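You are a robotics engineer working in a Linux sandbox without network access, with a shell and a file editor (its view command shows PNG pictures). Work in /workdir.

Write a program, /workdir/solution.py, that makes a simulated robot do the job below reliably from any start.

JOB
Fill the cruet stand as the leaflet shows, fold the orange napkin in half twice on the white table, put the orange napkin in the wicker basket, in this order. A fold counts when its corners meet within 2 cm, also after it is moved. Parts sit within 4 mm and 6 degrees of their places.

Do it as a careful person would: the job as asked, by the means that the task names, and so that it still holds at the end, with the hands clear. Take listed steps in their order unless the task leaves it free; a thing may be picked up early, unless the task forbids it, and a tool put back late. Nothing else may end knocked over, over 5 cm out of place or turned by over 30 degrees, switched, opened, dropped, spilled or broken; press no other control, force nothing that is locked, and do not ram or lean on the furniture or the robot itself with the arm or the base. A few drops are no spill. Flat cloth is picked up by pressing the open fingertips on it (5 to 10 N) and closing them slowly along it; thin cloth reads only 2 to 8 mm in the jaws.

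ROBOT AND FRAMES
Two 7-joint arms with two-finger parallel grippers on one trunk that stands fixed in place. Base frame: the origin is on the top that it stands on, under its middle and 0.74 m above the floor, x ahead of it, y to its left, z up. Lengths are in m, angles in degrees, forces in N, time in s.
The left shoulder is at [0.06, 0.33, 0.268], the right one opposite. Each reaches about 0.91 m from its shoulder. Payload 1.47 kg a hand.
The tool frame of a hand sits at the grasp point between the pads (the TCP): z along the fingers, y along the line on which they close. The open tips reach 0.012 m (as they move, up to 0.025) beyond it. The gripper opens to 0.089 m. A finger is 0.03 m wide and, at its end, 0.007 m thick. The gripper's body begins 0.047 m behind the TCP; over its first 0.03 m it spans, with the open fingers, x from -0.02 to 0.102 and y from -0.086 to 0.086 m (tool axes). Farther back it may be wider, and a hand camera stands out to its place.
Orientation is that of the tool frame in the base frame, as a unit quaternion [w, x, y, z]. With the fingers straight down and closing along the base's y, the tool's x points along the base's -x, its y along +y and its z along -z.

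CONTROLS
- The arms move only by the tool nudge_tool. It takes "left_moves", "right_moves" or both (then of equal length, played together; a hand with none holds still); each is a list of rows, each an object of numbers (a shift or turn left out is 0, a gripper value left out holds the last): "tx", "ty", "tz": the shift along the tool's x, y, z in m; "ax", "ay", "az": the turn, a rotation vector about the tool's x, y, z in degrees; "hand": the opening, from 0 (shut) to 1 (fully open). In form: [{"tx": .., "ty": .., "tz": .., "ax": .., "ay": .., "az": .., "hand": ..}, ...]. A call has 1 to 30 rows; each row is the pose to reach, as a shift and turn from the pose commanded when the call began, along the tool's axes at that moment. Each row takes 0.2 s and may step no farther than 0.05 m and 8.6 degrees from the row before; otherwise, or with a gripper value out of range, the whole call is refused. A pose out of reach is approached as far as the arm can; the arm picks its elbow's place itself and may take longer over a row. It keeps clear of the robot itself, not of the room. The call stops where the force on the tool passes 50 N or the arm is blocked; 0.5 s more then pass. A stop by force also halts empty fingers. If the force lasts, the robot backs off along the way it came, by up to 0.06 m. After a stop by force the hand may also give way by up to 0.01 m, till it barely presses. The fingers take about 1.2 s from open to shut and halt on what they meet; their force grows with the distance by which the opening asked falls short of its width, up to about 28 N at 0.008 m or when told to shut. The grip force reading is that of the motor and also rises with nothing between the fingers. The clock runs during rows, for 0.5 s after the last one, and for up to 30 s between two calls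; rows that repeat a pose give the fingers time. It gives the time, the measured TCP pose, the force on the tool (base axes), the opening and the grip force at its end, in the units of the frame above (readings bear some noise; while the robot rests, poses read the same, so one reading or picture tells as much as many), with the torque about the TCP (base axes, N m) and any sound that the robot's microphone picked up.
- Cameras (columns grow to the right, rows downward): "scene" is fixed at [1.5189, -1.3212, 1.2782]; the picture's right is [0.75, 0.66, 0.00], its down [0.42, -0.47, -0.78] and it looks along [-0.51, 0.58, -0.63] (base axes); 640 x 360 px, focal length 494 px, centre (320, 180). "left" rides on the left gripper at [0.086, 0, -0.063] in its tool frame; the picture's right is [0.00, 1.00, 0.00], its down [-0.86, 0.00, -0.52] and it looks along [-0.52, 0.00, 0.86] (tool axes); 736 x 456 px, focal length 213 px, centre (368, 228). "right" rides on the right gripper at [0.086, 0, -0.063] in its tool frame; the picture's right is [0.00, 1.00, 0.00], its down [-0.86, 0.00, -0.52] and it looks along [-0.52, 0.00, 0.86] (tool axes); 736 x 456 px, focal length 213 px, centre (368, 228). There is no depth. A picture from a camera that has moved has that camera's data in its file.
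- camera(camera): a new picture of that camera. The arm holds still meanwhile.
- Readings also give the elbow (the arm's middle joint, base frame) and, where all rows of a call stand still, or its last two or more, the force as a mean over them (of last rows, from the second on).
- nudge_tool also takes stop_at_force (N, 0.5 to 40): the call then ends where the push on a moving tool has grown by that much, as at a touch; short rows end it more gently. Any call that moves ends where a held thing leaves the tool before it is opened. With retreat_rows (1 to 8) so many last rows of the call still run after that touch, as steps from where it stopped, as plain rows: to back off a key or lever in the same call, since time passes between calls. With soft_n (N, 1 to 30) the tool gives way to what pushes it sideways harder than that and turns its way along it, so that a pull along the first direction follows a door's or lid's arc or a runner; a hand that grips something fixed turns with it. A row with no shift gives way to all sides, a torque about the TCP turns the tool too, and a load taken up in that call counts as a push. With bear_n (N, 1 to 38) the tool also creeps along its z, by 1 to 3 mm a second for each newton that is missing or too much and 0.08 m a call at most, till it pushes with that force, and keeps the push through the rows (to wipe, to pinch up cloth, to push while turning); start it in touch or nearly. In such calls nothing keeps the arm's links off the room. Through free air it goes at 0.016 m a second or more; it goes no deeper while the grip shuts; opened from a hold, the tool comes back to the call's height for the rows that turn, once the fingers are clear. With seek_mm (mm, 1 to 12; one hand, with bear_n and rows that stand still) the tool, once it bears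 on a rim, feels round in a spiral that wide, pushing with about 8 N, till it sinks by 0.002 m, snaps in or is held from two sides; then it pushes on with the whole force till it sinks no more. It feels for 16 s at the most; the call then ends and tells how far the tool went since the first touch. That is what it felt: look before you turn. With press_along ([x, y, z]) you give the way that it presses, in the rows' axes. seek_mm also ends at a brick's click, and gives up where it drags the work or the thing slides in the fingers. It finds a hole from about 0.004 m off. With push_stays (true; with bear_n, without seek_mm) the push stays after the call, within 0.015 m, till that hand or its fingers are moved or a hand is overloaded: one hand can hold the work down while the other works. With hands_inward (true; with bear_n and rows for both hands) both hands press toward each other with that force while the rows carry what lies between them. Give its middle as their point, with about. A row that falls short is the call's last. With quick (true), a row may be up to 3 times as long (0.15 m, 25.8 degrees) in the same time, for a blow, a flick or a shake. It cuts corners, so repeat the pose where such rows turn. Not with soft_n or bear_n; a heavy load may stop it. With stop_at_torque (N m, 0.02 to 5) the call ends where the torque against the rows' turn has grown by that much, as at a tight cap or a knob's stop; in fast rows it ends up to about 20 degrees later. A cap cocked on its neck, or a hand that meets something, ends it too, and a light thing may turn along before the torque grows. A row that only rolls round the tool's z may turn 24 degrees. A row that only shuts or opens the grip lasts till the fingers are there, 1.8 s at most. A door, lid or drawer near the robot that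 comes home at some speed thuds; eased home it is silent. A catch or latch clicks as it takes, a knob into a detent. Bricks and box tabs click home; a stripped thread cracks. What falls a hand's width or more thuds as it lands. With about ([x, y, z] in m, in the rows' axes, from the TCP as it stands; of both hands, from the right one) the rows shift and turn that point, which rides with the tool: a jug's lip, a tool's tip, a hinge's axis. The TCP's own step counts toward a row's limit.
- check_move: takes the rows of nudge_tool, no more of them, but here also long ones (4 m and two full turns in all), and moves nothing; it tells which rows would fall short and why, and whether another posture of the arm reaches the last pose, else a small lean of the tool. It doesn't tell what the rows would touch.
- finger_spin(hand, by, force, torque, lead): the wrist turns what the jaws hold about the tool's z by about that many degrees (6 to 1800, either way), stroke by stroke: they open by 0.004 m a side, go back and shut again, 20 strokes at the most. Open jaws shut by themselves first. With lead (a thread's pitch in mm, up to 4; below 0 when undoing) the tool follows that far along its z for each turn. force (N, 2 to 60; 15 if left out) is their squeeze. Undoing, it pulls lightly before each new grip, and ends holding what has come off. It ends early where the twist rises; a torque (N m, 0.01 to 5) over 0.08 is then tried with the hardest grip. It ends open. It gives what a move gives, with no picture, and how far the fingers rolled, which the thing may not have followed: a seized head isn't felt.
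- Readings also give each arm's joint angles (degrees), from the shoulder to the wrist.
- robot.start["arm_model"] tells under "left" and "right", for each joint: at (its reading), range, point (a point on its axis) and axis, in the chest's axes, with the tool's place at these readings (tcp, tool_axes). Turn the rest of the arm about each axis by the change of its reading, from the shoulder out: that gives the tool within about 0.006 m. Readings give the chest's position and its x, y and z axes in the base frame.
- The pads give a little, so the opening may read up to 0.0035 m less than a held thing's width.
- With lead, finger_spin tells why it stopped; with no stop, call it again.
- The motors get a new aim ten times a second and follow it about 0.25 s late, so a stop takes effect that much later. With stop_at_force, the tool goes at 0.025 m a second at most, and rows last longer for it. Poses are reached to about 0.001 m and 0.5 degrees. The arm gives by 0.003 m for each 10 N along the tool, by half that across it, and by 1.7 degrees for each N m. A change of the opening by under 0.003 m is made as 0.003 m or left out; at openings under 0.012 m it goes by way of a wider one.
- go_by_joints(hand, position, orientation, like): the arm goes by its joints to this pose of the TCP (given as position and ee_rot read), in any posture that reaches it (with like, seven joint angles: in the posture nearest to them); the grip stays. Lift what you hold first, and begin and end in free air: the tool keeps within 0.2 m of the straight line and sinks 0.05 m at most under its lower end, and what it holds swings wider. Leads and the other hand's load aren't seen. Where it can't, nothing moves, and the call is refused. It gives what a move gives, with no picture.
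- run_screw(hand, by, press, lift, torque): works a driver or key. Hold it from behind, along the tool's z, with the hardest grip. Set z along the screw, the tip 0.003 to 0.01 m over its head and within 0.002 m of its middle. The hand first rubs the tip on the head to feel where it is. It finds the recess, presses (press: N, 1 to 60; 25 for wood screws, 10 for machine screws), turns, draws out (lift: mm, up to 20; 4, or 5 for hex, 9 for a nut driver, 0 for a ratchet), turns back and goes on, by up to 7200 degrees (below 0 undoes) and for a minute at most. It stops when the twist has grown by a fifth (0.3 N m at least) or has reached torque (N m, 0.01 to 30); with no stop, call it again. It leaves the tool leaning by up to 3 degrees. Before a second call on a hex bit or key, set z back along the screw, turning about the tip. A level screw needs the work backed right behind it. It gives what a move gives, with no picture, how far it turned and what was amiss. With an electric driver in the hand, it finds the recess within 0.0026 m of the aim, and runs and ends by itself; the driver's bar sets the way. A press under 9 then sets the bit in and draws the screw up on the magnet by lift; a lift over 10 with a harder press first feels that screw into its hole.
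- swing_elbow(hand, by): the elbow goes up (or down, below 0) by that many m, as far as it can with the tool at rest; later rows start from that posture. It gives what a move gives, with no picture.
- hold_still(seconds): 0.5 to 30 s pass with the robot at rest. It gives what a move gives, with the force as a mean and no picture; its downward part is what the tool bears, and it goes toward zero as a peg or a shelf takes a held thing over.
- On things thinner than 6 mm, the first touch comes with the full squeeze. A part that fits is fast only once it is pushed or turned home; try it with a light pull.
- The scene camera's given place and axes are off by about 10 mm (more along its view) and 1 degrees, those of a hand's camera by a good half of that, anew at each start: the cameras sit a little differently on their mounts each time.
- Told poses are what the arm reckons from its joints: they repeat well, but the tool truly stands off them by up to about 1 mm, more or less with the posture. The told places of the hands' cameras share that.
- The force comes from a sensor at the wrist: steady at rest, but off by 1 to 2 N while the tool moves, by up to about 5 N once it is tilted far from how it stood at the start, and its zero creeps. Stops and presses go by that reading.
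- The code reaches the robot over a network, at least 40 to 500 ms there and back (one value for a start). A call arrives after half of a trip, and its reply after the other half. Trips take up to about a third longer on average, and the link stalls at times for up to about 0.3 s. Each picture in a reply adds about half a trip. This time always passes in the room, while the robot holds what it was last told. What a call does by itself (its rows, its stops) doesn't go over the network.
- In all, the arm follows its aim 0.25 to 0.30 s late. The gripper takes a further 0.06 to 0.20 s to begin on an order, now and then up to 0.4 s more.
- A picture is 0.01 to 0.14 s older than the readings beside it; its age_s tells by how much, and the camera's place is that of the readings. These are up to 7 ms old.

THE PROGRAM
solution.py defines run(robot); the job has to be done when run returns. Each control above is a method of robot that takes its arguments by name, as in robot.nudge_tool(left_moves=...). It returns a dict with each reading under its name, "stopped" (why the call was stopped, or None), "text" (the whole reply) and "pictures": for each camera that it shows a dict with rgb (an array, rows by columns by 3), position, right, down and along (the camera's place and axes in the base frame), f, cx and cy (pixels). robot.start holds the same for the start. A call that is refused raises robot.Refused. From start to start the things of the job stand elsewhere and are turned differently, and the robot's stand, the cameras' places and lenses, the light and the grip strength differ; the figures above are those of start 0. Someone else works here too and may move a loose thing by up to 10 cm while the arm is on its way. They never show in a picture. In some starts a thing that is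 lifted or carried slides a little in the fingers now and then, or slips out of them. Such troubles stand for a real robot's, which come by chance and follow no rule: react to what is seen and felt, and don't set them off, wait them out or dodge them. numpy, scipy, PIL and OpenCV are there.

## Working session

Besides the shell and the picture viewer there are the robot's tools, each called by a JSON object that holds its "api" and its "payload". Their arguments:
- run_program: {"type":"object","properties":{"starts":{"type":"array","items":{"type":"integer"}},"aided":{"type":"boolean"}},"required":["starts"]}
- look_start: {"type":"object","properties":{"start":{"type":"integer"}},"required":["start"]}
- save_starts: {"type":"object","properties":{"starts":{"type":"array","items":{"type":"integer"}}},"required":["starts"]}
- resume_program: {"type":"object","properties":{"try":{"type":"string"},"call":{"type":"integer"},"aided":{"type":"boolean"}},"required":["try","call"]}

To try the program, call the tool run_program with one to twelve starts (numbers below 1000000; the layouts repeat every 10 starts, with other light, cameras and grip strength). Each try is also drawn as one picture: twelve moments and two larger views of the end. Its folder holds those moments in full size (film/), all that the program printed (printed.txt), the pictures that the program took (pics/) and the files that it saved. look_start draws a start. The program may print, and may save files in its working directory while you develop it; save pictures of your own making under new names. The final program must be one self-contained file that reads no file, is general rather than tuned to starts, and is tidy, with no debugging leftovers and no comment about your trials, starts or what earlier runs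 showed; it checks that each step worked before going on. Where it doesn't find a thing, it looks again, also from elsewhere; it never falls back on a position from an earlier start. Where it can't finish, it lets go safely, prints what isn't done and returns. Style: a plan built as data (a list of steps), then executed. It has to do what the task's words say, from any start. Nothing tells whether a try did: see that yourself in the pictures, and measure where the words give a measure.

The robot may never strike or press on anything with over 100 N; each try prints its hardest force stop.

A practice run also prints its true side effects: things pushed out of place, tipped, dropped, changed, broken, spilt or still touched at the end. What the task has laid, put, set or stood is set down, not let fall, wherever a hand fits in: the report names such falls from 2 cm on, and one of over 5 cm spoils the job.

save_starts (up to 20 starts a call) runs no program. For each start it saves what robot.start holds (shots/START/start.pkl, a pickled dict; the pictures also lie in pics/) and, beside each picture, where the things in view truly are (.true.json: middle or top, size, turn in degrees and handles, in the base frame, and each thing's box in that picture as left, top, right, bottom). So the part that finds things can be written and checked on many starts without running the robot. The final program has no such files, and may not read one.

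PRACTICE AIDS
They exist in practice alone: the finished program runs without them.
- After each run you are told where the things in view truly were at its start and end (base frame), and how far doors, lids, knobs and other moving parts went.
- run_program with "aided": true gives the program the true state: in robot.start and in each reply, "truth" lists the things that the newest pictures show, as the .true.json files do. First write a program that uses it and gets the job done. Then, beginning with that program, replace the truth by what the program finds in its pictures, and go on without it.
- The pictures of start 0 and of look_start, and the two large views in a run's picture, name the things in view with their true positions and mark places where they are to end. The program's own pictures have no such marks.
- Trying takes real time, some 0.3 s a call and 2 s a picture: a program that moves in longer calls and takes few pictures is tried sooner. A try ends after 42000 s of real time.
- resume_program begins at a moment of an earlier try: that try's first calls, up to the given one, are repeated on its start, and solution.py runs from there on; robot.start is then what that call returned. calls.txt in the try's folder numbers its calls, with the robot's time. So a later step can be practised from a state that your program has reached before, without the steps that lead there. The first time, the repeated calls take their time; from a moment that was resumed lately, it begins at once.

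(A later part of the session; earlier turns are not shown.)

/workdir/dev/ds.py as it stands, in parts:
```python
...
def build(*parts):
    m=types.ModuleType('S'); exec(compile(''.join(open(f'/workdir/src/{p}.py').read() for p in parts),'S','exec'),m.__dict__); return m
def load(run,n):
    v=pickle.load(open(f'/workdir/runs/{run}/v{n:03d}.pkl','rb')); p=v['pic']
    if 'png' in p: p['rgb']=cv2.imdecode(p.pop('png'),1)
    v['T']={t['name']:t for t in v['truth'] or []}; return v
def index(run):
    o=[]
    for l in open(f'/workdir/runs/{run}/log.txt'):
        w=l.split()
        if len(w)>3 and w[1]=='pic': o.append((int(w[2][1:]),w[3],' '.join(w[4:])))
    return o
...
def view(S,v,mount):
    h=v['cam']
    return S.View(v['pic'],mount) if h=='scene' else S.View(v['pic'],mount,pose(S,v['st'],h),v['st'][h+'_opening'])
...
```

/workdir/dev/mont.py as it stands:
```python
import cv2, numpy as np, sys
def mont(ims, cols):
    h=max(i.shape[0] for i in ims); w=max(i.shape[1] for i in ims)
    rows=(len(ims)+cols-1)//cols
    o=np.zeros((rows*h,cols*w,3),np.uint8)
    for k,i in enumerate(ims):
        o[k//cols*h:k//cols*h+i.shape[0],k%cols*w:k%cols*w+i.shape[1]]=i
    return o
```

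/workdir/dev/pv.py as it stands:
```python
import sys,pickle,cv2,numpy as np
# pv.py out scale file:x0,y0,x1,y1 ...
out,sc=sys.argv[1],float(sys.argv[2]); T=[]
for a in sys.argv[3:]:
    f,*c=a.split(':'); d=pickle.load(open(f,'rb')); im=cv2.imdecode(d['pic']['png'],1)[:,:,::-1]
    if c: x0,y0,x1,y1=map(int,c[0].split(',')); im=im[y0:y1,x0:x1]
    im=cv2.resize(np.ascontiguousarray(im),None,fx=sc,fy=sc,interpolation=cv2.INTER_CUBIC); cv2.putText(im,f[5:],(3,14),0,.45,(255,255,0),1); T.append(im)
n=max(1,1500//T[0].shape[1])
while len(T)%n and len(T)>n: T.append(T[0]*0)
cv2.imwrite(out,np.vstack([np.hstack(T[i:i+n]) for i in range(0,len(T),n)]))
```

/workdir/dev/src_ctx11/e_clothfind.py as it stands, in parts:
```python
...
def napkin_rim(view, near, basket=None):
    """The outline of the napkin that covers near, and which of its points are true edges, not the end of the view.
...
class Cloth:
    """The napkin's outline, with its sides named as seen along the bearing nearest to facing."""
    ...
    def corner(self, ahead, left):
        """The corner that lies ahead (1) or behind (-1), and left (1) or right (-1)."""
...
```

{"api": "run_program", "payload": {"starts": [0,1,2,3,4,5,6,7,8,9,12,13], "aided": true}}

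```text
start 0: the program ran to its end; ended at 237 s after 131 calls; force stops 0; side effects: none; picture: runs/042_start0/film.png
truly, at the start (base frame, m): cruet stand middle [0.485, -0.145, 0.082], turned 90.0 degrees; table oil bottle middle [0.676, -0.338, 0.068], turned 81.0 degrees; green sauce bottle middle [0.765, -0.353, 0.068], turned 81.0 degrees; table vinegar bottle middle [0.587, -0.323, 0.068], turned 81.0 degrees; table salt shaker middle [0.629, -0.406, 0.037], turned 81.0 degrees; table pepper shaker middle [0.767, -0.429, 0.037], turned 81.0 degrees; table paprika shaker middle [0.56, -0.394, 0.037], turned 81.0 degrees; toothpick holder middle [0.698, -0.418, 0.037], turned 81.0 degrees; orange napkin middle [0.663, 0.375, 0.0], its own corners [[0.838, 0.196, 0.001], [0.839, 0.54, 0.001], [0.497, 0.547, 0.001], [0.496, 0.203, 0.001]], 100% lying open; white table top [0.39, -0.025, 0.0], turned 90.0 degrees; wicker basket inside top [0.7, 0.006, 0.004], turned 94.0 degrees; cruet leaflet middle [0.229, -0.368, 0.133], turned 86.0 degrees
truly, at the end (base frame, m): cruet stand middle [0.485, -0.145, 0.082], turned 90.0 degrees; table oil bottle middle [0.676, -0.338, 0.068], turned 81.0 degrees; green sauce bottle middle [0.765, -0.353, 0.068], turned 81.0 degrees; table vinegar bottle middle [0.587, -0.323, 0.068], turned 81.0 degrees; table salt shaker middle [0.629, -0.406, 0.037], turned 81.0 degrees; table pepper shaker middle [0.767, -0.429, 0.037], turned 81.0 degrees; table paprika shaker middle [0.56, -0.394, 0.037], turned 81.0 degrees; toothpick holder middle [0.698, -0.418, 0.037], turned 81.0 degrees; orange napkin middle [0.688, -0.01, 0.008], its own corners [[0.777, 0.063, 0.006], [0.756, 0.079, 0.005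], [0.769, 0.072, 0.005], [0.761, 0.078, 0.006]], 27% lying open; white table top [0.39, -0.025, 0.0], turned 90.0 degrees; wicker basket inside top [0.7, 0.006, 0.004], turned 94.0 degrees; wicker basket middle [0.7, 0.006, 0.019], turned 94.0 degrees; cruet leaflet middle [0.229, -0.368, 0.133], turned 86.0 degrees; brown cruet tray middle [0.671, -0.37, 0.006], turned 81.0 degrees
truly, parts that move: burger press plunger slides from 0 (shut) to 85 (open) mm: -0 at the start, -0 to -0 on the way, -0 at the end; salad spinner basket turns from 0 (shut) to 360 (open) degrees: -0 at the start, -0 to -0 on the way, -0 at the end; salad spinner lid turns from 0 (shut) to 105 (open) degrees: -0 at the start, -0 to -0 on the way, -0 at the end
The stand is filled, and the napkin lies folded in the basket.
0.0 0.085 o 2.0 2.0  F1 R (-8,-1) L (12,-9) | o 4.0  F2 (-11,9) (-1,0) (-14,9) MAX 17 z 31 | o 13.6  BASKET (-16,15) (-8,9) (-21,16) MAX 26 z 36 |

start 1: the program ran to its end; ended at 290 s after 139 calls; force stops 0; side effects: none; picture: runs/042_start1/film.png
truly, at the start (base frame, m): cruet stand middle [0.485, -0.045, 0.082], turned 90.0 degrees; table oil bottle middle [0.684, -0.261, 0.068], turned 88.0 degrees; green sauce bottle middle [0.774, -0.265, 0.068], turned 88.0 degrees; table vinegar bottle middle [0.594, -0.257, 0.068], turned 88.0 degrees; table salt shaker middle [0.646, -0.334, 0.037], turned 88.0 degrees; table pepper shaker middle [0.785, -0.34, 0.037], turned 88.0 degrees; table paprika shaker middle [0.576, -0.331, 0.037], turned 88.0 degrees; toothpick holder middle [0.716, -0.337, 0.037], turned 88.0 degrees; orange napkin middle [0.612, 0.437, 0.0], its own corners [[0.8, 0.272, 0.001], [0.774, 0.615, 0.001],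 [0.433, 0.595, 0.001], [0.459, 0.252, 0.001]], 100% lying open; white table top [0.39, 0.075, 0.0], turned 90.0 degrees; wicker basket inside top [0.693, 0.087, 0.004], turned 91.0 degrees; cruet leaflet middle [0.27, -0.297, 0.133], turned 90.0 degrees
truly, at the end (base frame, m): cruet stand middle [0.485, -0.045, 0.082], turned 90.0 degrees; table oil bottle middle [0.684, -0.261, 0.068], turned 88.0 degrees; green sauce bottle middle [0.774, -0.265, 0.068], turned 88.0 degrees; table vinegar bottle middle [0.594, -0.257, 0.068], turned 88.0 degrees; table salt shaker middle [0.646, -0.334, 0.037], turned 88.0 degrees; table pepper shaker middle [0.785, -0.34, 0.037], turned 88.0 degrees; table paprika shaker middle [0.576, -0.331, 0.037], turned 88.0 degrees; toothpick holder middle [0.716, -0.337, 0.037], turned 88.0 degrees; orange napkin middle [0.674, 0.072, 0.008], its own corners [[0.758, 0.151, 0.005], [0.744, 0.165, 0.005], [0.749, 0.158, 0.006], [0.741, 0.162, 0.006]], 26% lying open; white table top [0.39, 0.075, 0.0], turned 90.0 degrees; wicker basket inside top [0.693, 0.087, 0.004], turned 91.0 degrees; wicker basket middle [0.693, 0.087, 0.019], turned 91.0 degrees; cruet leaflet middle [0.27, -0.297, 0.133], turned 90.0 degrees; brown cruet tray middle [0.682, -0.294, 0.006], turned 88.0 degrees
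truly, parts that move: burger press plunger slides from 0 (shut) to 85 (open) mm: -0 at the start, -0 to -0 on the way, -0 at the end; salad spinner basket turns from 0 (shut) to 360 (open) degrees: -0 at the start, -0 to -0 on the way, -0 at the end; salad spinner lid turns from 0 (shut) to 105 (open) degrees: -0 at the start, -0 to -0 on the way, -0 at the end
The stand is filled, and the napkin lies folded in the basket.
0.005 0.085 o 2.1 2.1  F1 R (-8,1) L (8,-6) | o 3.8  F2 (-10,10) (0,-3) (-8,4) MAX 16 z 30 | o 7.3  BASKET (-17,11) (-9,7) (-14,14) MAX 20 z 31 |

start 2: the program ran to its end; ended at 272 s after 134 calls; force stops 0; side effects: none; picture: runs/042_start2/film.png
truly, at the start (base frame, m): cruet stand middle [0.485, -0.249, 0.082], turned 91.0 degrees; table oil bottle middle [0.639, -0.441, 0.068], turned 93.0 degrees; green sauce bottle middle [0.729, -0.436, 0.068], turned 93.0 degrees; table vinegar bottle middle [0.549, -0.446, 0.068], turned 93.0 degrees; table salt shaker middle [0.608, -0.518, 0.037], turned 93.0 degrees; table pepper shaker middle [0.748, -0.51, 0.037], turned 93.0 degrees; table paprika shaker middle [0.538, -0.521, 0.037], turned 93.0 degrees; toothpick holder middle [0.678, -0.514, 0.037], turned 93.0 degrees; orange napkin middle [0.619, 0.246, 0.0], its own corners [[0.805, 0.078, 0.001], [0.784, 0.421, 0.001], [0.442, 0.407, 0.001], [0.463, 0.064, 0.001]], 100% lying open; white table top [0.39, -0.125, 0.0], turned 90.0 degrees; wicker basket inside top [0.699, -0.117, 0.004], turned 88.0 degrees; cruet leaflet middle [0.239, -0.46, 0.133], turned 93.0 degrees; wicker basket middle [0.699, -0.117, 0.019], turned 88.0 degrees
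truly, at the end (base frame, m): cruet stand middle [0.485, -0.249, 0.082], turned 91.0 degrees; table oil bottle middle [0.639, -0.441, 0.068], turned 93.0 degrees; green sauce bottle middle [0.729, -0.436, 0.068], turned 93.0 degrees; table vinegar bottle middle [0.549, -0.446, 0.068], turned 93.0 degrees; table salt shaker middle [0.608, -0.518, 0.037], turned 93.0 degrees; table pepper shaker middle [0.748, -0.51, 0.037], turned 93.0 degrees; table paprika shaker middle [0.538, -0.521, 0.037], turned 93.0 degrees; toothpick holder middle [0.678, -0.514, 0.037], turned 93.0 degrees; orange napkin middle [0.692, -0.154, 0.011], its own corners [[0.793, -0.105, 0.007], [0.786, -0.094, 0.005], [0.792, -0.095, 0.006], [0.784, -0.094, 0.007]], 26% lying open; white table top [0.39, -0.125, 0.0], turned 90.0 degrees; wicker basket inside top [0.699, -0.117, 0.004], turned 88.0 degrees; wicker basket middle [0.699, -0.117, 0.019], turned 88.0 degrees; brown cruet tray middle [0.641, -0.474, 0.006], turned 93.0 degrees; cruet leaflet middle [0.24, -0.46, 0.133], turned 92.0 degrees
truly, parts that move: burger press plunger slides from 0 (shut) to 85 (open) mm: -0 at the start, -0 to -0 on the way, -0 at the end; salad spinner basket turns from 0 (shut) to 360 (open) degrees: -0 at the start, -0 to -0 on the way, -0 at the end; salad spinner lid turns from 0 (shut) to 105 (open) degrees: -0 at the start, -0 to -0 on the way, -0 at the end
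Could not put the napkin in the basket: the napkin does not lie inside the basket
Not done: put the napkin in the basket
0.0 0.1 o 1.9 2.4  F1 R (-5,4) L (6,-5) | o 6.7  F2 (-6,6) (5,-4) (-1,1) MAX 14 z 26 | o 3.6  BASKET (-9,11) (-1,10) (-7,11) MAX 14 z 50 |

start 3: the program ran to its end; ended at 372 s after 213 calls; force stops 0; side effects: none; picture: runs/042_start3/film.png
truly, at the start (base frame, m): cruet stand middle [0.466, 0.052, 0.082], turned 91.0 degrees; table oil bottle middle [0.665, -0.168, 0.068], turned 87.0 degrees; green sauce bottle middle [0.755, -0.174, 0.068], turned 87.0 degrees; table vinegar bottle middle [0.575, -0.163, 0.068], turned 87.0 degrees; table salt shaker middle [0.626, -0.241, 0.037], turned 87.0 degrees; table pepper shaker middle [0.766, -0.249, 0.037], turned 87.0 degrees; table paprika shaker middle [0.556, -0.237, 0.037], turned 87.0 degrees; toothpick holder middle [0.696, -0.245, 0.037], turned 87.0 degrees; orange napkin middle [0.645, 0.561, 0.0], its own corners [[0.838, 0.402, 0.001], [0.802, 0.743, 0.001], [0.461, 0.714, 0.001], [0.497, 0.372, 0.001]], 100% lying open; white table top [0.39, 0.175, 0.0], turned 90.0 degrees; wicker basket inside top [0.71, 0.126, 0.004], turned 93.0 degrees
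truly, at the end (base frame, m): cruet stand middle [0.466, 0.052, 0.082], turned 91.0 degrees; table oil bottle middle [0.665, -0.168, 0.068], turned 87.0 degrees; green sauce bottle middle [0.755, -0.174, 0.068], turned 87.0 degrees; table vinegar bottle middle [0.575, -0.163, 0.068], turned 87.0 degrees; table salt shaker middle [0.626, -0.241, 0.037], turned 87.0 degrees; table pepper shaker middle [0.766, -0.249, 0.037], turned 87.0 degrees; table paprika shaker middle [0.556, -0.237, 0.037], turned 87.0 degrees; toothpick holder middle [0.696, -0.245, 0.037], turned 87.0 degrees; orange napkin middle [0.703, 0.113, 0.008], its own corners [[0.778, 0.197, 0.007], [0.77, 0.207, 0.005], [0.778, 0.207, 0.006], [0.772, 0.198, 0.007]], 26% lying open; white table top [0.39, 0.175, 0.0], turned 90.0 degrees; wicker basket inside top [0.71, 0.126, 0.004], turned 93.0 degrees; wicker basket middle [0.71, 0.126, 0.019], turned 93.0 degrees; cruet leaflet middle [0.258, -0.163, 0.133], turned 97.0 degrees; brown cruet tray middle [0.663, -0.201, 0.006], turned 87.0 degrees
truly, parts that move: burger press plunger slides from 0 (shut) to 85 (open) mm: -0 at the start, -0 to -0 on the way, -0 at the end; salad spinner basket turns from 0 (shut) to 360 (open) degrees: -0 at the start, -0 to -0 on the way, -0 at the end; salad spinner lid turns from 0 (shut) to 105 (open) degrees: -0 at the start, -0 to -0 on the way, -0 at the end
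The stand is filled, and the napkin lies folded in the basket.
0.005 0.1 o 2.3 2.0  F1 R (-4,6) L (5,-2) | o 3.1 BAD o 3.5 BAD o 3.5 BAD o 9.7 BAD o 4.3  F2 (-4,5) (3,1) (-2,4) MAX 8 z 29 | o 12.1  BASKET (-6,1) (0,10) (-8,10) MAX 12 z 31 |

start 4: the program ran to its end; ended at 231 s after 128 calls; force stops 0; side effects: none; picture: runs/042_start4/film.png
truly, at the start (base frame, m): cruet stand middle [0.485, 0.005, 0.082], turned 90.0 degrees; table oil bottle middle [0.636, -0.18, 0.068], turned 98.0 degrees; green sauce bottle middle [0.725, -0.168, 0.068], turned 98.0 degrees; table vinegar bottle middle [0.547, -0.192, 0.068], turned 98.0 degrees; table salt shaker middle [0.611, -0.259, 0.037], turned 98.0 degrees; table pepper shaker middle [0.75, -0.241, 0.037], turned 98.0 degrees; table paprika shaker middle [0.542, -0.269, 0.037], turned 98.0 degrees; toothpick holder middle [0.68, -0.25, 0.037], turned 98.0 degrees; orange napkin middle [0.647, 0.527, 0.0], its own corners [[0.813, 0.339, 0.001], [0.831, 0.683, 0.001], [0.49, 0.707, 0.001], [0.472, 0.363, 0.001]], 100% lying open; white table top [0.39, 0.125, 0.0], turned 90.0 degrees; wicker basket inside top [0.699, 0.159, 0.004], turned 95.0 degrees; cruet leaflet middle [0.252, -0.215, 0.133], turned 87.0 degrees
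truly, at the end (base frame, m): cruet stand middle [0.485, 0.005, 0.082], turned 90.0 degrees; table oil bottle middle [0.636, -0.18, 0.068], turned 98.0 degrees; green sauce bottle middle [0.725, -0.168, 0.068], turned 98.0 degrees; table vinegar bottle middle [0.547, -0.192, 0.068], turned 98.0 degrees; table salt shaker middle [0.611, -0.259, 0.037], turned 98.0 degrees; table pepper shaker middle [0.75, -0.241, 0.037], turned 98.0 degrees; table paprika shaker middle [0.542, -0.269, 0.037], turned 98.0 degrees; toothpick holder middle [0.68, -0.25, 0.037], turned 98.0 degrees; orange napkin middle [0.683, 0.15, 0.008], its own corners [[0.749, 0.235, 0.007], [0.744, 0.244, 0.005], [0.753, 0.248, 0.005], [0.742, 0.25, 0.007]], 27% lying open; white table top [0.39, 0.125, 0.0], turned 90.0 degrees; wicker basket inside top [0.701, 0.159, 0.004], turned 95.0 degrees; wicker basket middle [0.701, 0.159, 0.019], turned 95.0 degrees; cruet leaflet middle [0.252, -0.215, 0.133], turned 87.0 degrees; brown cruet tray middle [0.64, -0.213, 0.006], turned 98.0 degrees
truly, parts that move: burger press plunger slides from 0 (shut) to 85 (open) mm: -0 at the start, -0 to -0 on the way, -0 at the end; salad spinner basket turns from 0 (shut) to 360 (open) degrees: -0 at the start, -0 to -0 on the way, -0 at the end; salad spinner lid turns from 0 (shut) to 105 (open) degrees: -0 at the start, -0 to -0 on the way, -0 at the end
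The stand is filled, and the napkin lies folded in the basket.
0.0 0.085 o 2.5 2.5  F1 R (-5,2) L (10,-5) | o 4.0  F2 (-6,9) (2,1) (-8,6) MAX 11 z 32 | o 10.0  BASKET (-7,15) (4,13) (-5,9) MAX 16 z 37 |

start 5: the program ran to its end; ended at 256 s after 131 calls; force stops 0; side effects: none; picture: runs/042_start5/film.png
truly, at the start (base frame, m): cruet stand middle [0.485, -0.095, 0.082], turned 90.0 degrees; table oil bottle middle [0.651, -0.292, 0.068], turned 80.0 degrees; green sauce bottle middle [0.739, -0.307, 0.068], turned 80.0 degrees; table vinegar bottle middle [0.562, -0.276, 0.068], turned 80.0 degrees; table salt shaker middle [0.603, -0.36, 0.037], turned 80.0 degrees; table pepper shaker middle [0.741, -0.384, 0.037], turned 80.0 degrees; table paprika shaker middle [0.534, -0.348, 0.037], turned 80.0 degrees; toothpick holder middle [0.672, -0.372, 0.037], turned 80.0 degrees; orange napkin middle [0.665, 0.389, 0.0], its own corners [[0.834, 0.204, 0.001], [0.846, 0.547, 0.001], [0.505, 0.567, 0.001], [0.492, 0.223, 0.001]], 100% lying open; white table top [0.39, 0.025, 0.0], turned 90.0 degrees; wicker basket inside top [0.706, -0.007, 0.004], turned 98.0 degrees; cruet leaflet middle [0.249, -0.325, 0.133], turned 100.0 degrees
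truly, at the end (base frame, m): cruet stand middle [0.485, -0.095, 0.082], turned 90.0 degrees; table oil bottle middle [0.651, -0.292, 0.068], turned 80.0 degrees; green sauce bottle middle [0.739, -0.307, 0.068], turned 80.0 degrees; table vinegar bottle middle [0.562, -0.276, 0.068], turned 80.0 degrees; table salt shaker middle [0.603, -0.36, 0.037], turned 80.0 degrees; table pepper shaker middle [0.741, -0.384, 0.037], turned 80.0 degrees; table paprika shaker middle [0.534, -0.348, 0.037], turned 80.0 degrees; toothpick holder middle [0.672, -0.372, 0.037], turned 80.0 degrees; orange napkin middle [0.684, -0.018, 0.009], its own corners [[0.746, 0.075, 0.011], [0.736, 0.085, 0.005], [0.74, 0.082, 0.005], [0.728, 0.087, 0.005]], 27% lying open; white table top [0.39, 0.025, 0.0], turned 90.0 degrees; wicker basket inside top [0.706, -0.007, 0.004], turned 98.0 degrees; wicker basket middle [0.706, -0.007, 0.019], turned 98.0 degrees; cruet leaflet middle [0.249, -0.325, 0.133], turned 100.0 degrees; brown cruet tray middle [0.645, -0.324, 0.006], turned 80.0 degrees
truly, parts that move: burger press plunger slides from 0 (shut) to 85 (open) mm: -0 at the start, -0 to -0 on the way, -0 at the end; salad spinner lid turns from 0 (shut) to 105 (open) degrees: -0 at the start, -0 to -0 on the way, -0 at the end; salad spinner basket turns from 0 (shut) to 360 (open) degrees: -0 at the start, -0 to -0 on the way, -0 at the end; salad spinner crank turns from 0 (shut) to 360 (open) degrees: -0 at the start, -0 to -0 on the way, -0 at the end
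The stand is filled, and the napkin lies folded in the basket.
0.005 0.085 o 2.4 1.9  F1 R (-9,2) L (8,-7) | o 4.0  F2 (-9,9,-15) (1,-3,-15) (-6,4,-16) MAX 19 z 30 | o 2.9  BASKET (-18,12) (-6,7) (-10,10) MAX 22 z 34 |

start 6: the program ran to its end; ended at 336 s after 164 calls; force stops 0; side effects: none; picture: runs/042_start6/film.png
truly, at the start (base frame, m): cruet stand middle [0.485, -0.145, 0.082], turned 90.0 degrees; table oil bottle middle [0.662, -0.338, 0.068], turned 80.0 degrees; green sauce bottle middle [0.75, -0.353, 0.068], turned 80.0 degrees; table vinegar bottle middle [0.573, -0.323, 0.068], turned 80.0 degrees; table salt shaker middle [0.615, -0.406, 0.037], turned 80.0 degrees; table pepper shaker middle [0.753, -0.429, 0.037], turned 80.0 degrees; table paprika shaker middle [0.546, -0.395, 0.037], turned 80.0 degrees; toothpick holder middle [0.684, -0.418, 0.037], turned 80.0 degrees; orange napkin middle [0.582, 0.348, 0.0], its own corners [[0.793, 0.213, 0.001], [0.716, 0.548, 0.001], [0.381, 0.478, 0.001], [0.458, 0.143, 0.001]], 100% lying open; white table top [0.39, -0.025, 0.0], turned 90.0 degrees; wicker basket inside top [0.693, -0.042, 0.004], turned 92.0 degrees; cruet leaflet middle [0.254, -0.394, 0.133], turned 90.0 degrees
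truly, at the end (base frame, m): cruet stand middle [0.485, -0.145, 0.082], turned 90.0 degrees; table oil bottle middle [0.662, -0.338, 0.068], turned 80.0 degrees; green sauce bottle middle [0.75, -0.353, 0.068], turned 80.0 degrees; table vinegar bottle middle [0.573, -0.323, 0.068], turned 80.0 degrees; table salt shaker middle [0.615, -0.406, 0.037], turned 80.0 degrees; table pepper shaker middle [0.753, -0.429, 0.037], turned 80.0 degrees; table paprika shaker middle [0.546, -0.395, 0.037], turned 80.0 degrees; toothpick holder middle [0.684, -0.418, 0.037], turned 80.0 degrees; orange napkin middle [0.697, -0.069, 0.009], its own corners [[0.793, -0.016, 0.006], [0.784, 0.01, 0.005], [0.792, 0.005, 0.006], [0.785, -0.01, 0.006]], 27% lying open; white table top [0.39, -0.025, 0.0], turned 90.0 degrees; wicker basket inside top [0.693, -0.042, 0.004], turned 92.0 degrees; wicker basket middle [0.693, -0.042, 0.019], turned 92.0 degrees; cruet leaflet middle [0.254, -0.394, 0.133], turned 90.0 degrees; brown cruet tray middle [0.656, -0.371, 0.006], turned 80.0 degrees
truly, parts that move: burger press plunger slides from 0 (shut) to 85 (open) mm: -0 at the start, -0 to -0 on the way, -0 at the end; salad spinner basket turns from 0 (shut) to 360 (open) degrees: -0 at the start, -0 to -0 on the way, -0 at the end; salad spinner lid turns from 0 (shut) to 105 (open) degrees: -0 at the start, -0 to -0 on the way, -0 at the end; salad spinner crank turns from 0 (shut) to 360 (open) degrees: -0 at the start, -0 to -0 on the way, -0 at the end
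The stand is filled, and the napkin lies folded in the basket.
0.0 0.1 o 2.0 2.4  F1 R (-6,2) L (9,-7) | o 3.5 BAD o 4.0  F2 (-2,3) (7,1) (-1,8) MAX 10 z 27 | o 3.5  BASKET (-8,6) (-1,21) (-9,26) MAX 27 z 33 |

start 7: the program ran to its end; ended at 248 s after 133 calls; force stops 0; side effects: none; picture: runs/042_start7/film.png
truly, at the start (base frame, m): cruet stand middle [0.485, -0.145, 0.082], turned 90.0 degrees; table oil bottle middle [0.654, -0.334, 0.068], turned 94.0 degrees; green sauce bottle middle [0.744, -0.328, 0.068], turned 94.0 degrees; table vinegar bottle middle [0.565, -0.341, 0.068], turned 94.0 degrees; table salt shaker middle [0.625, -0.412, 0.037], turned 94.0 degrees; table pepper shaker middle [0.764, -0.402, 0.037], turned 94.0 degrees; table paprika shaker middle [0.555, -0.416, 0.037], turned 94.0 degrees; toothpick holder middle [0.694, -0.407, 0.037], turned 94.0 degrees; orange napkin middle [0.653, 0.349, 0.0], its own corners [[0.836, 0.179, 0.001], [0.821, 0.522, 0.001], [0.479, 0.513, 0.001], [0.494, 0.17, 0.001]], 100% lying open; white table top [0.39, -0.025, 0.0], turned 90.0 degrees; wicker basket inside top [0.694, -0.009, 0.004], turned 88.0 degrees
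truly, at the end (base frame, m): cruet stand middle [0.485, -0.145, 0.082], turned 90.0 degrees; table oil bottle middle [0.654, -0.334, 0.068], turned 94.0 degrees; green sauce bottle middle [0.744, -0.328, 0.068], turned 94.0 degrees; table vinegar bottle middle [0.565, -0.341, 0.068], turned 94.0 degrees; table salt shaker middle [0.625, -0.412, 0.037], turned 94.0 degrees; table pepper shaker middle [0.764, -0.402, 0.037], turned 94.0 degrees; table paprika shaker middle [0.555, -0.416, 0.037], turned 94.0 degrees; toothpick holder middle [0.694, -0.407, 0.037], turned 94.0 degrees; orange napkin middle [0.683, -0.035, 0.008], its own corners [[0.777, 0.03, 0.007], [0.772, 0.037, 0.005], [0.775, 0.034, 0.006], [0.765, 0.038, 0.007]], 27% lying open; white table top [0.39, -0.025, 0.0], turned 90.0 degrees; wicker basket inside top [0.694, -0.009, 0.004], turned 88.0 degrees; wicker basket middle [0.694, -0.009, 0.019], turned 88.0 degrees; brown cruet tray middle [0.657, -0.367, 0.006], turned 94.0 degrees; cruet leaflet middle [0.227, -0.361, 0.133], turned 92.0 degrees
truly, parts that move: burger press plunger slides from 0 (shut) to 85 (open) mm: -0 at the start, -0 to -0 on the way, -0 at the end; salad spinner basket turns from 0 (shut) to 360 (open) degrees: -0 at the start, -0 to -0 on the way, -0 at the end; salad spinner lid turns from 0 (shut) to 105 (open) degrees: -0 at the start, -0 to -0 on the way, -0 at the end; salad spinner crank turns from 0 (shut) to 360 (open) degrees: -0 at the start, -0 to -0 on the way, -0 at the end
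The stand is filled, and the napkin lies folded in the basket.
0.005 0.1 o 2.4 2.0  F1 R (-8,4) L (5,-5) | o 3.6  F2 (-7,7) (5,-5) (0,0) MAX 16 z 30 | o 3.6  BASKET (-12,8) (-2,4) (-5,7) MAX 14 z 33 |

start 8: the program ran to its end; ended at 286 s after 136 calls; force stops 0; side effects: none; picture: runs/042_start8/film.png
truly, at the start (base frame, m): cruet stand middle [0.472, -0.242, 0.082], turned 89.0 degrees; table oil bottle middle [0.676, -0.435, 0.068], turned 96.0 degrees; green sauce bottle middle [0.765, -0.425, 0.068], turned 96.0 degrees; table vinegar bottle middle [0.586, -0.445, 0.068], turned 96.0 degrees; table salt shaker middle [0.649, -0.514, 0.037], turned 96.0 degrees; table pepper shaker middle [0.788, -0.498, 0.037], turned 96.0 degrees; table paprika shaker middle [0.58, -0.521, 0.037], turned 96.0 degrees; toothpick holder middle [0.719, -0.506, 0.037], turned 96.0 degrees; orange napkin middle [0.638, 0.286, 0.0], its own corners [[0.808, 0.102, 0.001], [0.818, 0.445, 0.001], [0.477, 0.463, 0.001], [0.466, 0.119, 0.001]], 100% lying open; white table top [0.39, -0.125, 0.0], turned 90.0 degrees; wicker basket inside top [0.697, -0.11, 0.004], turned 100.0 degrees; cruet leaflet middle [0.269, -0.472, 0.133], turned 95.0 degrees; wicker basket middle [0.697, -0.11, 0.019], turned 100.0 degrees
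truly, at the end (base frame, m): cruet stand middle [0.472, -0.242, 0.082], turned 89.0 degrees; table oil bottle middle [0.676, -0.435, 0.068], turned 96.0 degrees; green sauce bottle middle [0.765, -0.425, 0.068], turned 96.0 degrees; table vinegar bottle middle [0.586, -0.445, 0.068], turned 96.0 degrees; table salt shaker middle [0.649, -0.514, 0.037], turned 96.0 degrees; table pepper shaker middle [0.788, -0.498, 0.037], turned 96.0 degrees; table paprika shaker middle [0.58, -0.521, 0.037], turned 96.0 degrees; toothpick holder middle [0.719, -0.506, 0.037], turned 96.0 degrees; orange napkin middle [0.696, -0.145, 0.009], its own corners [[0.781, -0.07, 0.007], [0.775, -0.065, 0.005], [0.778, -0.063, 0.006], [0.769, -0.063, 0.007]], 26% lying open; white table top [0.39, -0.125, 0.0], turned 90.0 degrees; wicker basket inside top [0.697, -0.11, 0.004], turned 100.0 degrees; wicker basket middle [0.697, -0.11, 0.019], turned 100.0 degrees; cruet leaflet middle [0.269, -0.472, 0.133], turned 95.0 degrees; brown cruet tray middle [0.679, -0.468, 0.006], turned 96.0 degrees
truly, parts that move: burger press plunger slides from 0 (shut) to 85 (open) mm: -0 at the start, -0 to -0 on the way, -0 at the end; salad spinner lid turns from 0 (shut) to 105 (open) degrees: -0 at the start, -0 to -0 on the way, -0 at the end; salad spinner basket turns from 0 (shut) to 360 (open) degrees: -0 at the start, -0 to -0 on the way, -0 at the end
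The stand is filled, and the napkin lies folded in the basket.
0.0 0.085 o 2.4 1.9  F1 R (-8,4,6) L (4,-4) | o 4.1  F2 (-5,6) (4,-3) (0,1) MAX 12 z 29 | o 3.2  BASKET (-12,7) (-3,7) (-6,5) MAX 13 z 42 |

start 9: the program ran to its end; ended at 240 s after 136 calls; force stops 0; side effects: none; picture: runs/042_start9/film.png
truly, at the start (base frame, m): cruet stand middle [0.464, -0.236, 0.082], turned 92.0 degrees; table oil bottle middle [0.669, -0.44, 0.068], turned 94.0 degrees; green sauce bottle middle [0.759, -0.433, 0.068], turned 94.0 degrees; table vinegar bottle middle [0.579, -0.446, 0.068], turned 94.0 degrees; table salt shaker middle [0.639, -0.517, 0.037], turned 94.0 degrees; table pepper shaker middle [0.779, -0.507, 0.037], turned 94.0 degrees; table paprika shaker middle [0.57, -0.522, 0.037], turned 94.0 degrees; toothpick holder middle [0.709, -0.512, 0.037], turned 94.0 degrees; orange napkin middle [0.611, 0.243, 0.0], its own corners [[0.772, 0.051, 0.001], [0.798, 0.394, 0.001], [0.458, 0.427, 0.001], [0.432, 0.084, 0.001]], 100% lying open; white table top [0.39, -0.125, 0.0], turned 90.0 degrees; wicker basket inside top [0.706, -0.089, 0.004], turned 88.0 degrees; cruet leaflet middle [0.261, -0.465, 0.133], turned 93.0 degrees
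truly, at the end (base frame, m): cruet stand middle [0.464, -0.236, 0.082], turned 92.0 degrees; table oil bottle middle [0.669, -0.44, 0.068], turned 94.0 degrees; green sauce bottle middle [0.759, -0.433, 0.068], turned 94.0 degrees; table vinegar bottle middle [0.579, -0.446, 0.068], turned 94.0 degrees; table salt shaker middle [0.639, -0.517, 0.037], turned 94.0 degrees; table pepper shaker middle [0.779, -0.507, 0.037], turned 94.0 degrees; table paprika shaker middle [0.57, -0.522, 0.037], turned 94.0 degrees; toothpick holder middle [0.709, -0.512, 0.037], turned 94.0 degrees; orange napkin middle [0.68, -0.107, 0.009], its own corners [[0.759, -0.021, 0.007], [0.757, -0.03, 0.005], [0.758, -0.03, 0.005], [0.748, -0.017, 0.005]], 25% lying open; white table top [0.39, -0.125, 0.0], turned 90.0 degrees; wicker basket inside top [0.706, -0.089, 0.004], turned 88.0 degrees; wicker basket middle [0.706, -0.089, 0.019], turned 88.0 degrees; cruet leaflet middle [0.261, -0.465, 0.133], turned 93.0 degrees; brown cruet tray middle [0.671, -0.473, 0.006], turned 94.0 degrees
truly, parts that move: burger press plunger slides from 0 (shut) to 85 (open) mm: -0 at the start, -0 to -0 on the way, -0 at the end; salad spinner basket turns from 0 (shut) to 360 (open) degrees: -0 at the start, -0 to -0 on the way, -0 at the end; salad spinner lid turns from 0 (shut) to 105 (open) degrees: -0 at the start, -0 to -0 on the way, -0 at the end
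The stand is filled, and the napkin lies folded in the basket.
0.005 0.085 o 2.4 2.0  F1 R (-2,9) L (1,-1) | o 8.0  F2 (-3,9) (8,-5) (7,-4) MAX 17 z 36 | o 12.4  BASKET (-11,4) (-1,-9) (-2,-9) MAX 16 z 41 |

start 12: the program ran to its end; ended at 263 s after 132 calls; force stops 0; side effects: none; picture: runs/042_start12/film.png
truly, at the start (base frame, m): cruet stand middle [0.485, -0.249, 0.082], turned 91.0 degrees; table oil bottle middle [0.639, -0.441, 0.068], turned 93.0 degrees; green sauce bottle middle [0.729, -0.436, 0.068], turned 93.0 degrees; table vinegar bottle middle [0.549, -0.446, 0.068], turned 93.0 degrees; table salt shaker middle [0.608, -0.518, 0.037], turned 93.0 degrees; table pepper shaker middle [0.748, -0.51, 0.037], turned 93.0 degrees; table paprika shaker middle [0.538, -0.521, 0.037], turned 93.0 degrees; toothpick holder middle [0.678, -0.514, 0.037], turned 93.0 degrees; orange napkin middle [0.619, 0.246, 0.0], its own corners [[0.805, 0.078, 0.001], [0.784, 0.421, 0.001], [0.442, 0.407, 0.001], [0.463, 0.064, 0.001]], 100% lying open; white table top [0.39, -0.125, 0.0], turned 90.0 degrees; wicker basket inside top [0.699, -0.117, 0.004], turned 88.0 degrees; cruet leaflet middle [0.239, -0.46, 0.133], turned 93.0 degrees
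truly, at the end (base frame, m): cruet stand middle [0.485, -0.249, 0.082], turned 91.0 degrees; table oil bottle middle [0.639, -0.441, 0.068], turned 93.0 degrees; green sauce bottle middle [0.729, -0.436, 0.068], turned 93.0 degrees; table vinegar bottle middle [0.549, -0.446, 0.068], turned 93.0 degrees; table salt shaker middle [0.608, -0.518, 0.037], turned 93.0 degrees; table pepper shaker middle [0.748, -0.51, 0.037], turned 93.0 degrees; table paprika shaker middle [0.538, -0.521, 0.037], turned 93.0 degrees; toothpick holder middle [0.678, -0.514, 0.037], turned 93.0 degrees; orange napkin middle [0.682, -0.145, 0.009], its own corners [[0.77, -0.076, 0.007], [0.769, -0.069, 0.005], [0.773, -0.073, 0.006], [0.762, -0.069, 0.006]], 26% lying open; white table top [0.39, -0.125, 0.0], turned 90.0 degrees; wicker basket inside top [0.699, -0.117, 0.004], turned 88.0 degrees; wicker basket middle [0.699, -0.117, 0.019], turned 88.0 degrees; brown cruet tray middle [0.641, -0.474, 0.006], turned 93.0 degrees; cruet leaflet middle [0.239, -0.46, 0.133], turned 93.0 degrees
truly, parts that move: burger press plunger slides from 0 (shut) to 85 (open) mm: -0 at the start, -0 to -0 on the way, -0 at the end; salad spinner lid turns from 0 (shut) to 105 (open) degrees: -0 at the start, -0 to -0 on the way, -0 at the end; salad spinner basket turns from 0 (shut) to 360 (open) degrees: -0 at the start, -0 to -0 on the way, -0 at the end
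The stand is filled, and the napkin lies folded in the basket.
0.0 0.085 o 2.5 2.5  F1 R (-7,3) L (7,-5) | o 4.0  F2 (-6,7) (3,-3) (-3,2) MAX 13 z 30 | o 11.5  BASKET (-8,7) (3,3) (-1,7) MAX 11 z 34 |

start 13: the program ran to its end; ended at 270 s after 131 calls; force stops 0; side effects: none; picture: runs/042_start13/film.png
truly, at the start (base frame, m): cruet stand middle [0.466, 0.052, 0.082], turned 91.0 degrees; table oil bottle middle [0.665, -0.168, 0.068], turned 87.0 degrees; green sauce bottle middle [0.755, -0.174, 0.068], turned 87.0 degrees; table vinegar bottle middle [0.575, -0.163, 0.068], turned 87.0 degrees; table salt shaker middle [0.626, -0.241, 0.037], turned 87.0 degrees; table pepper shaker middle [0.766, -0.249, 0.037], turned 87.0 degrees; table paprika shaker middle [0.556, -0.237, 0.037], turned 87.0 degrees; toothpick holder middle [0.696, -0.245, 0.037], turned 87.0 degrees; orange napkin middle [0.645, 0.561, 0.0], its own corners [[0.838, 0.402, 0.001], [0.802, 0.743, 0.001], [0.461, 0.714, 0.001], [0.497, 0.372, 0.001]], 100% lying open; white table top [0.39, 0.175, 0.0], turned 90.0 degrees; wicker basket inside top [0.71, 0.126, 0.004], turned 93.0 degrees; cruet leaflet middle [0.258, -0.163, 0.133], turned 97.0 degrees
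truly, at the end (base frame, m): cruet stand middle [0.466, 0.052, 0.082], turned 91.0 degrees; table oil bottle middle [0.665, -0.168, 0.068], turned 87.0 degrees; green sauce bottle middle [0.755, -0.174, 0.068], turned 87.0 degrees; table vinegar bottle middle [0.575, -0.163, 0.068], turned 87.0 degrees; table salt shaker middle [0.626, -0.241, 0.037], turned 87.0 degrees; table pepper shaker middle [0.766, -0.249, 0.037], turned 87.0 degrees; table paprika shaker middle [0.556, -0.237, 0.037], turned 87.0 degrees; toothpick holder middle [0.696, -0.245, 0.037], turned 87.0 degrees; orange napkin middle [0.713, 0.099, 0.009], its own corners [[0.817, 0.143, 0.007], [0.795, 0.181, 0.005], [0.808, 0.174, 0.005], [0.802, 0.159, 0.006]], 28% lying open; white table top [0.39, 0.175, 0.0], turned 90.0 degrees; wicker basket inside top [0.71, 0.126, 0.004], turned 93.0 degrees; wicker basket middle [0.71, 0.126, 0.019], turned 93.0 degrees; cruet leaflet middle [0.258, -0.163, 0.133], turned 97.0 degrees; brown cruet tray middle [0.663, -0.201, 0.006], turned 87.0 degrees
truly, parts that move: burger press plunger slides from 0 (shut) to 85 (open) mm: -0 at the start, -0 to -0 on the way, -0 at the end; salad spinner basket turns from 0 (shut) to 360 (open) degrees: -0 at the start, -0 to -0 on the way, -0 at the end; salad spinner lid turns from 0 (shut) to 105 (open) degrees: -0 at the start, -0 to -0 on the way, -0 at the end
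The stand is filled, and the napkin lies folded in the basket.
0.005 0.085 o 2.5 2.1  F1 R (-7,1) L (14,-9,10) | o 4.0  F2 (-5,8) (2,10,-8) (-13,20,-8) MAX 25 z 31 | o 3.6  BASKET (-15,16) (-9,31) (-22,38) MAX 43 z 35 |
```

```bash
cd /workdir; cd dev; cat > t20.py <<'E'
from ds import *
import os,collections
S=build('a_base','b_view','c_find','d_cruetfind','e_clothfind')
np.set_printoptions(precision=1,suppress=True,linewidth=200)
for s in (0,1,2,3,4,5,6,7,8,9,12,13):
    run=f'042_start{s}'; D=[]; m=None
    for n,c,t in index(run):
        if c!='left' or not t.startswith('fold_once') or not t.endswith(('see/look_down','_hem_close_up')): continue
        v=load(run,n); m=v['mount']; V=view(S,v,m); N=[x for k,x in v['T'].items() if 'orange napkin' in k][0]; C=np.array(N['own_corners'])
        if np.linalg.norm(C[:,None]-C[None],axis=-1)[np.triu_indices(4,1)].min()<.3 or 'close' in t: continue
        B=[x for k,x in v['T'].items() if 'basket inside' in k]; b=np.r_[B[0]['top'][:2],B[0]['yaw']-90] if B else np.array([2,2,0.])
        rim,ok=S.napkin_rim(V,np.array(N['centre'][:2]),b); cl=S.Cloth(rim,0)
        P=np.array([cl.corner(a,b) for a in (-1,1) for b in (-1,1)]); C=C[[np.argmin(np.linalg.norm(C[:,:2]-p,axis=1)) for p in P],:2]
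        p,q=P-P.mean(0),C-C.mean(0); z=(p[:,0]+1j*p[:,1])@(q[:,0]-1j*q[:,1])/(q**2).sum(); D.append('scale %.3f rot %.1f off %s'%(abs(z),np.degrees(np.angle(z)),(P-C).mean(0)*1000))
    print(s,m*1000,D[-1])
E
python t20.py; python pv.py ../view/a.png 0.68 ../runs/042_start13/v00[456].pkl ../runs/042_start3/v00[456].pkl
```

```text
0 [ 2.5 -4.6  0.2 -6.4 -4.8 21.4] scale 1.001 rot -0.8 off [0.8 1.1]
1 [ 2.8  1.2 11.9 -9.1 -5.7  4.4] scale 0.994 rot -0.8 off [-0.4 -1. ]
2 [ 2.9  4.2  3.7 -2.8 -3.1 -6. ] scale 0.995 rot -0.2 off [ 1.1 -0.2]
3 [-0.  -5.5 -1.7 -6.6 -0.9 -4.9] scale 0.993 rot -0.1 off [0.1 0.7]
4 [-6.6 -4.  -0.8  5.4  9.2  4.3] scale 0.986 rot -0.2 off [ 2.2 -1.1]
5 [ 2.4  2.7 11.2  5.5 13.5  4.9] scale 0.993 rot -0.4 off [ 0.8 -0.1]
6 [-4.3 -2.4  8.8 -1.1 11.5  9.4] scale 0.989 rot -0.0 off [ 1.1 -1.1]
7 [-9.7 -1.1  9.2 -1.4  1.2 -4.1] scale 0.993 rot -0.1 off [1.2 0.5]
8 [ 3.7 -7.6 -2.3 -5.3  8.4 -7.9] scale 0.992 rot -0.1 off [-1.   0.1]
9 [ 8.1 -4.3  0.   0.8  1.7 -9.3] scale 0.994 rot 0.5 off [-0.9 -0.9]
12 [-1.5  0.2  2.5 -3.3 -7.6  0.6] scale 0.995 rot -0.2 off [ 0.2 -1.1]
13 [ -2.5  -3.3  16.8 -15.5  -5.9  12.7] scale 0.982 rot -0.6 off [ 2.9 -2.4]
```

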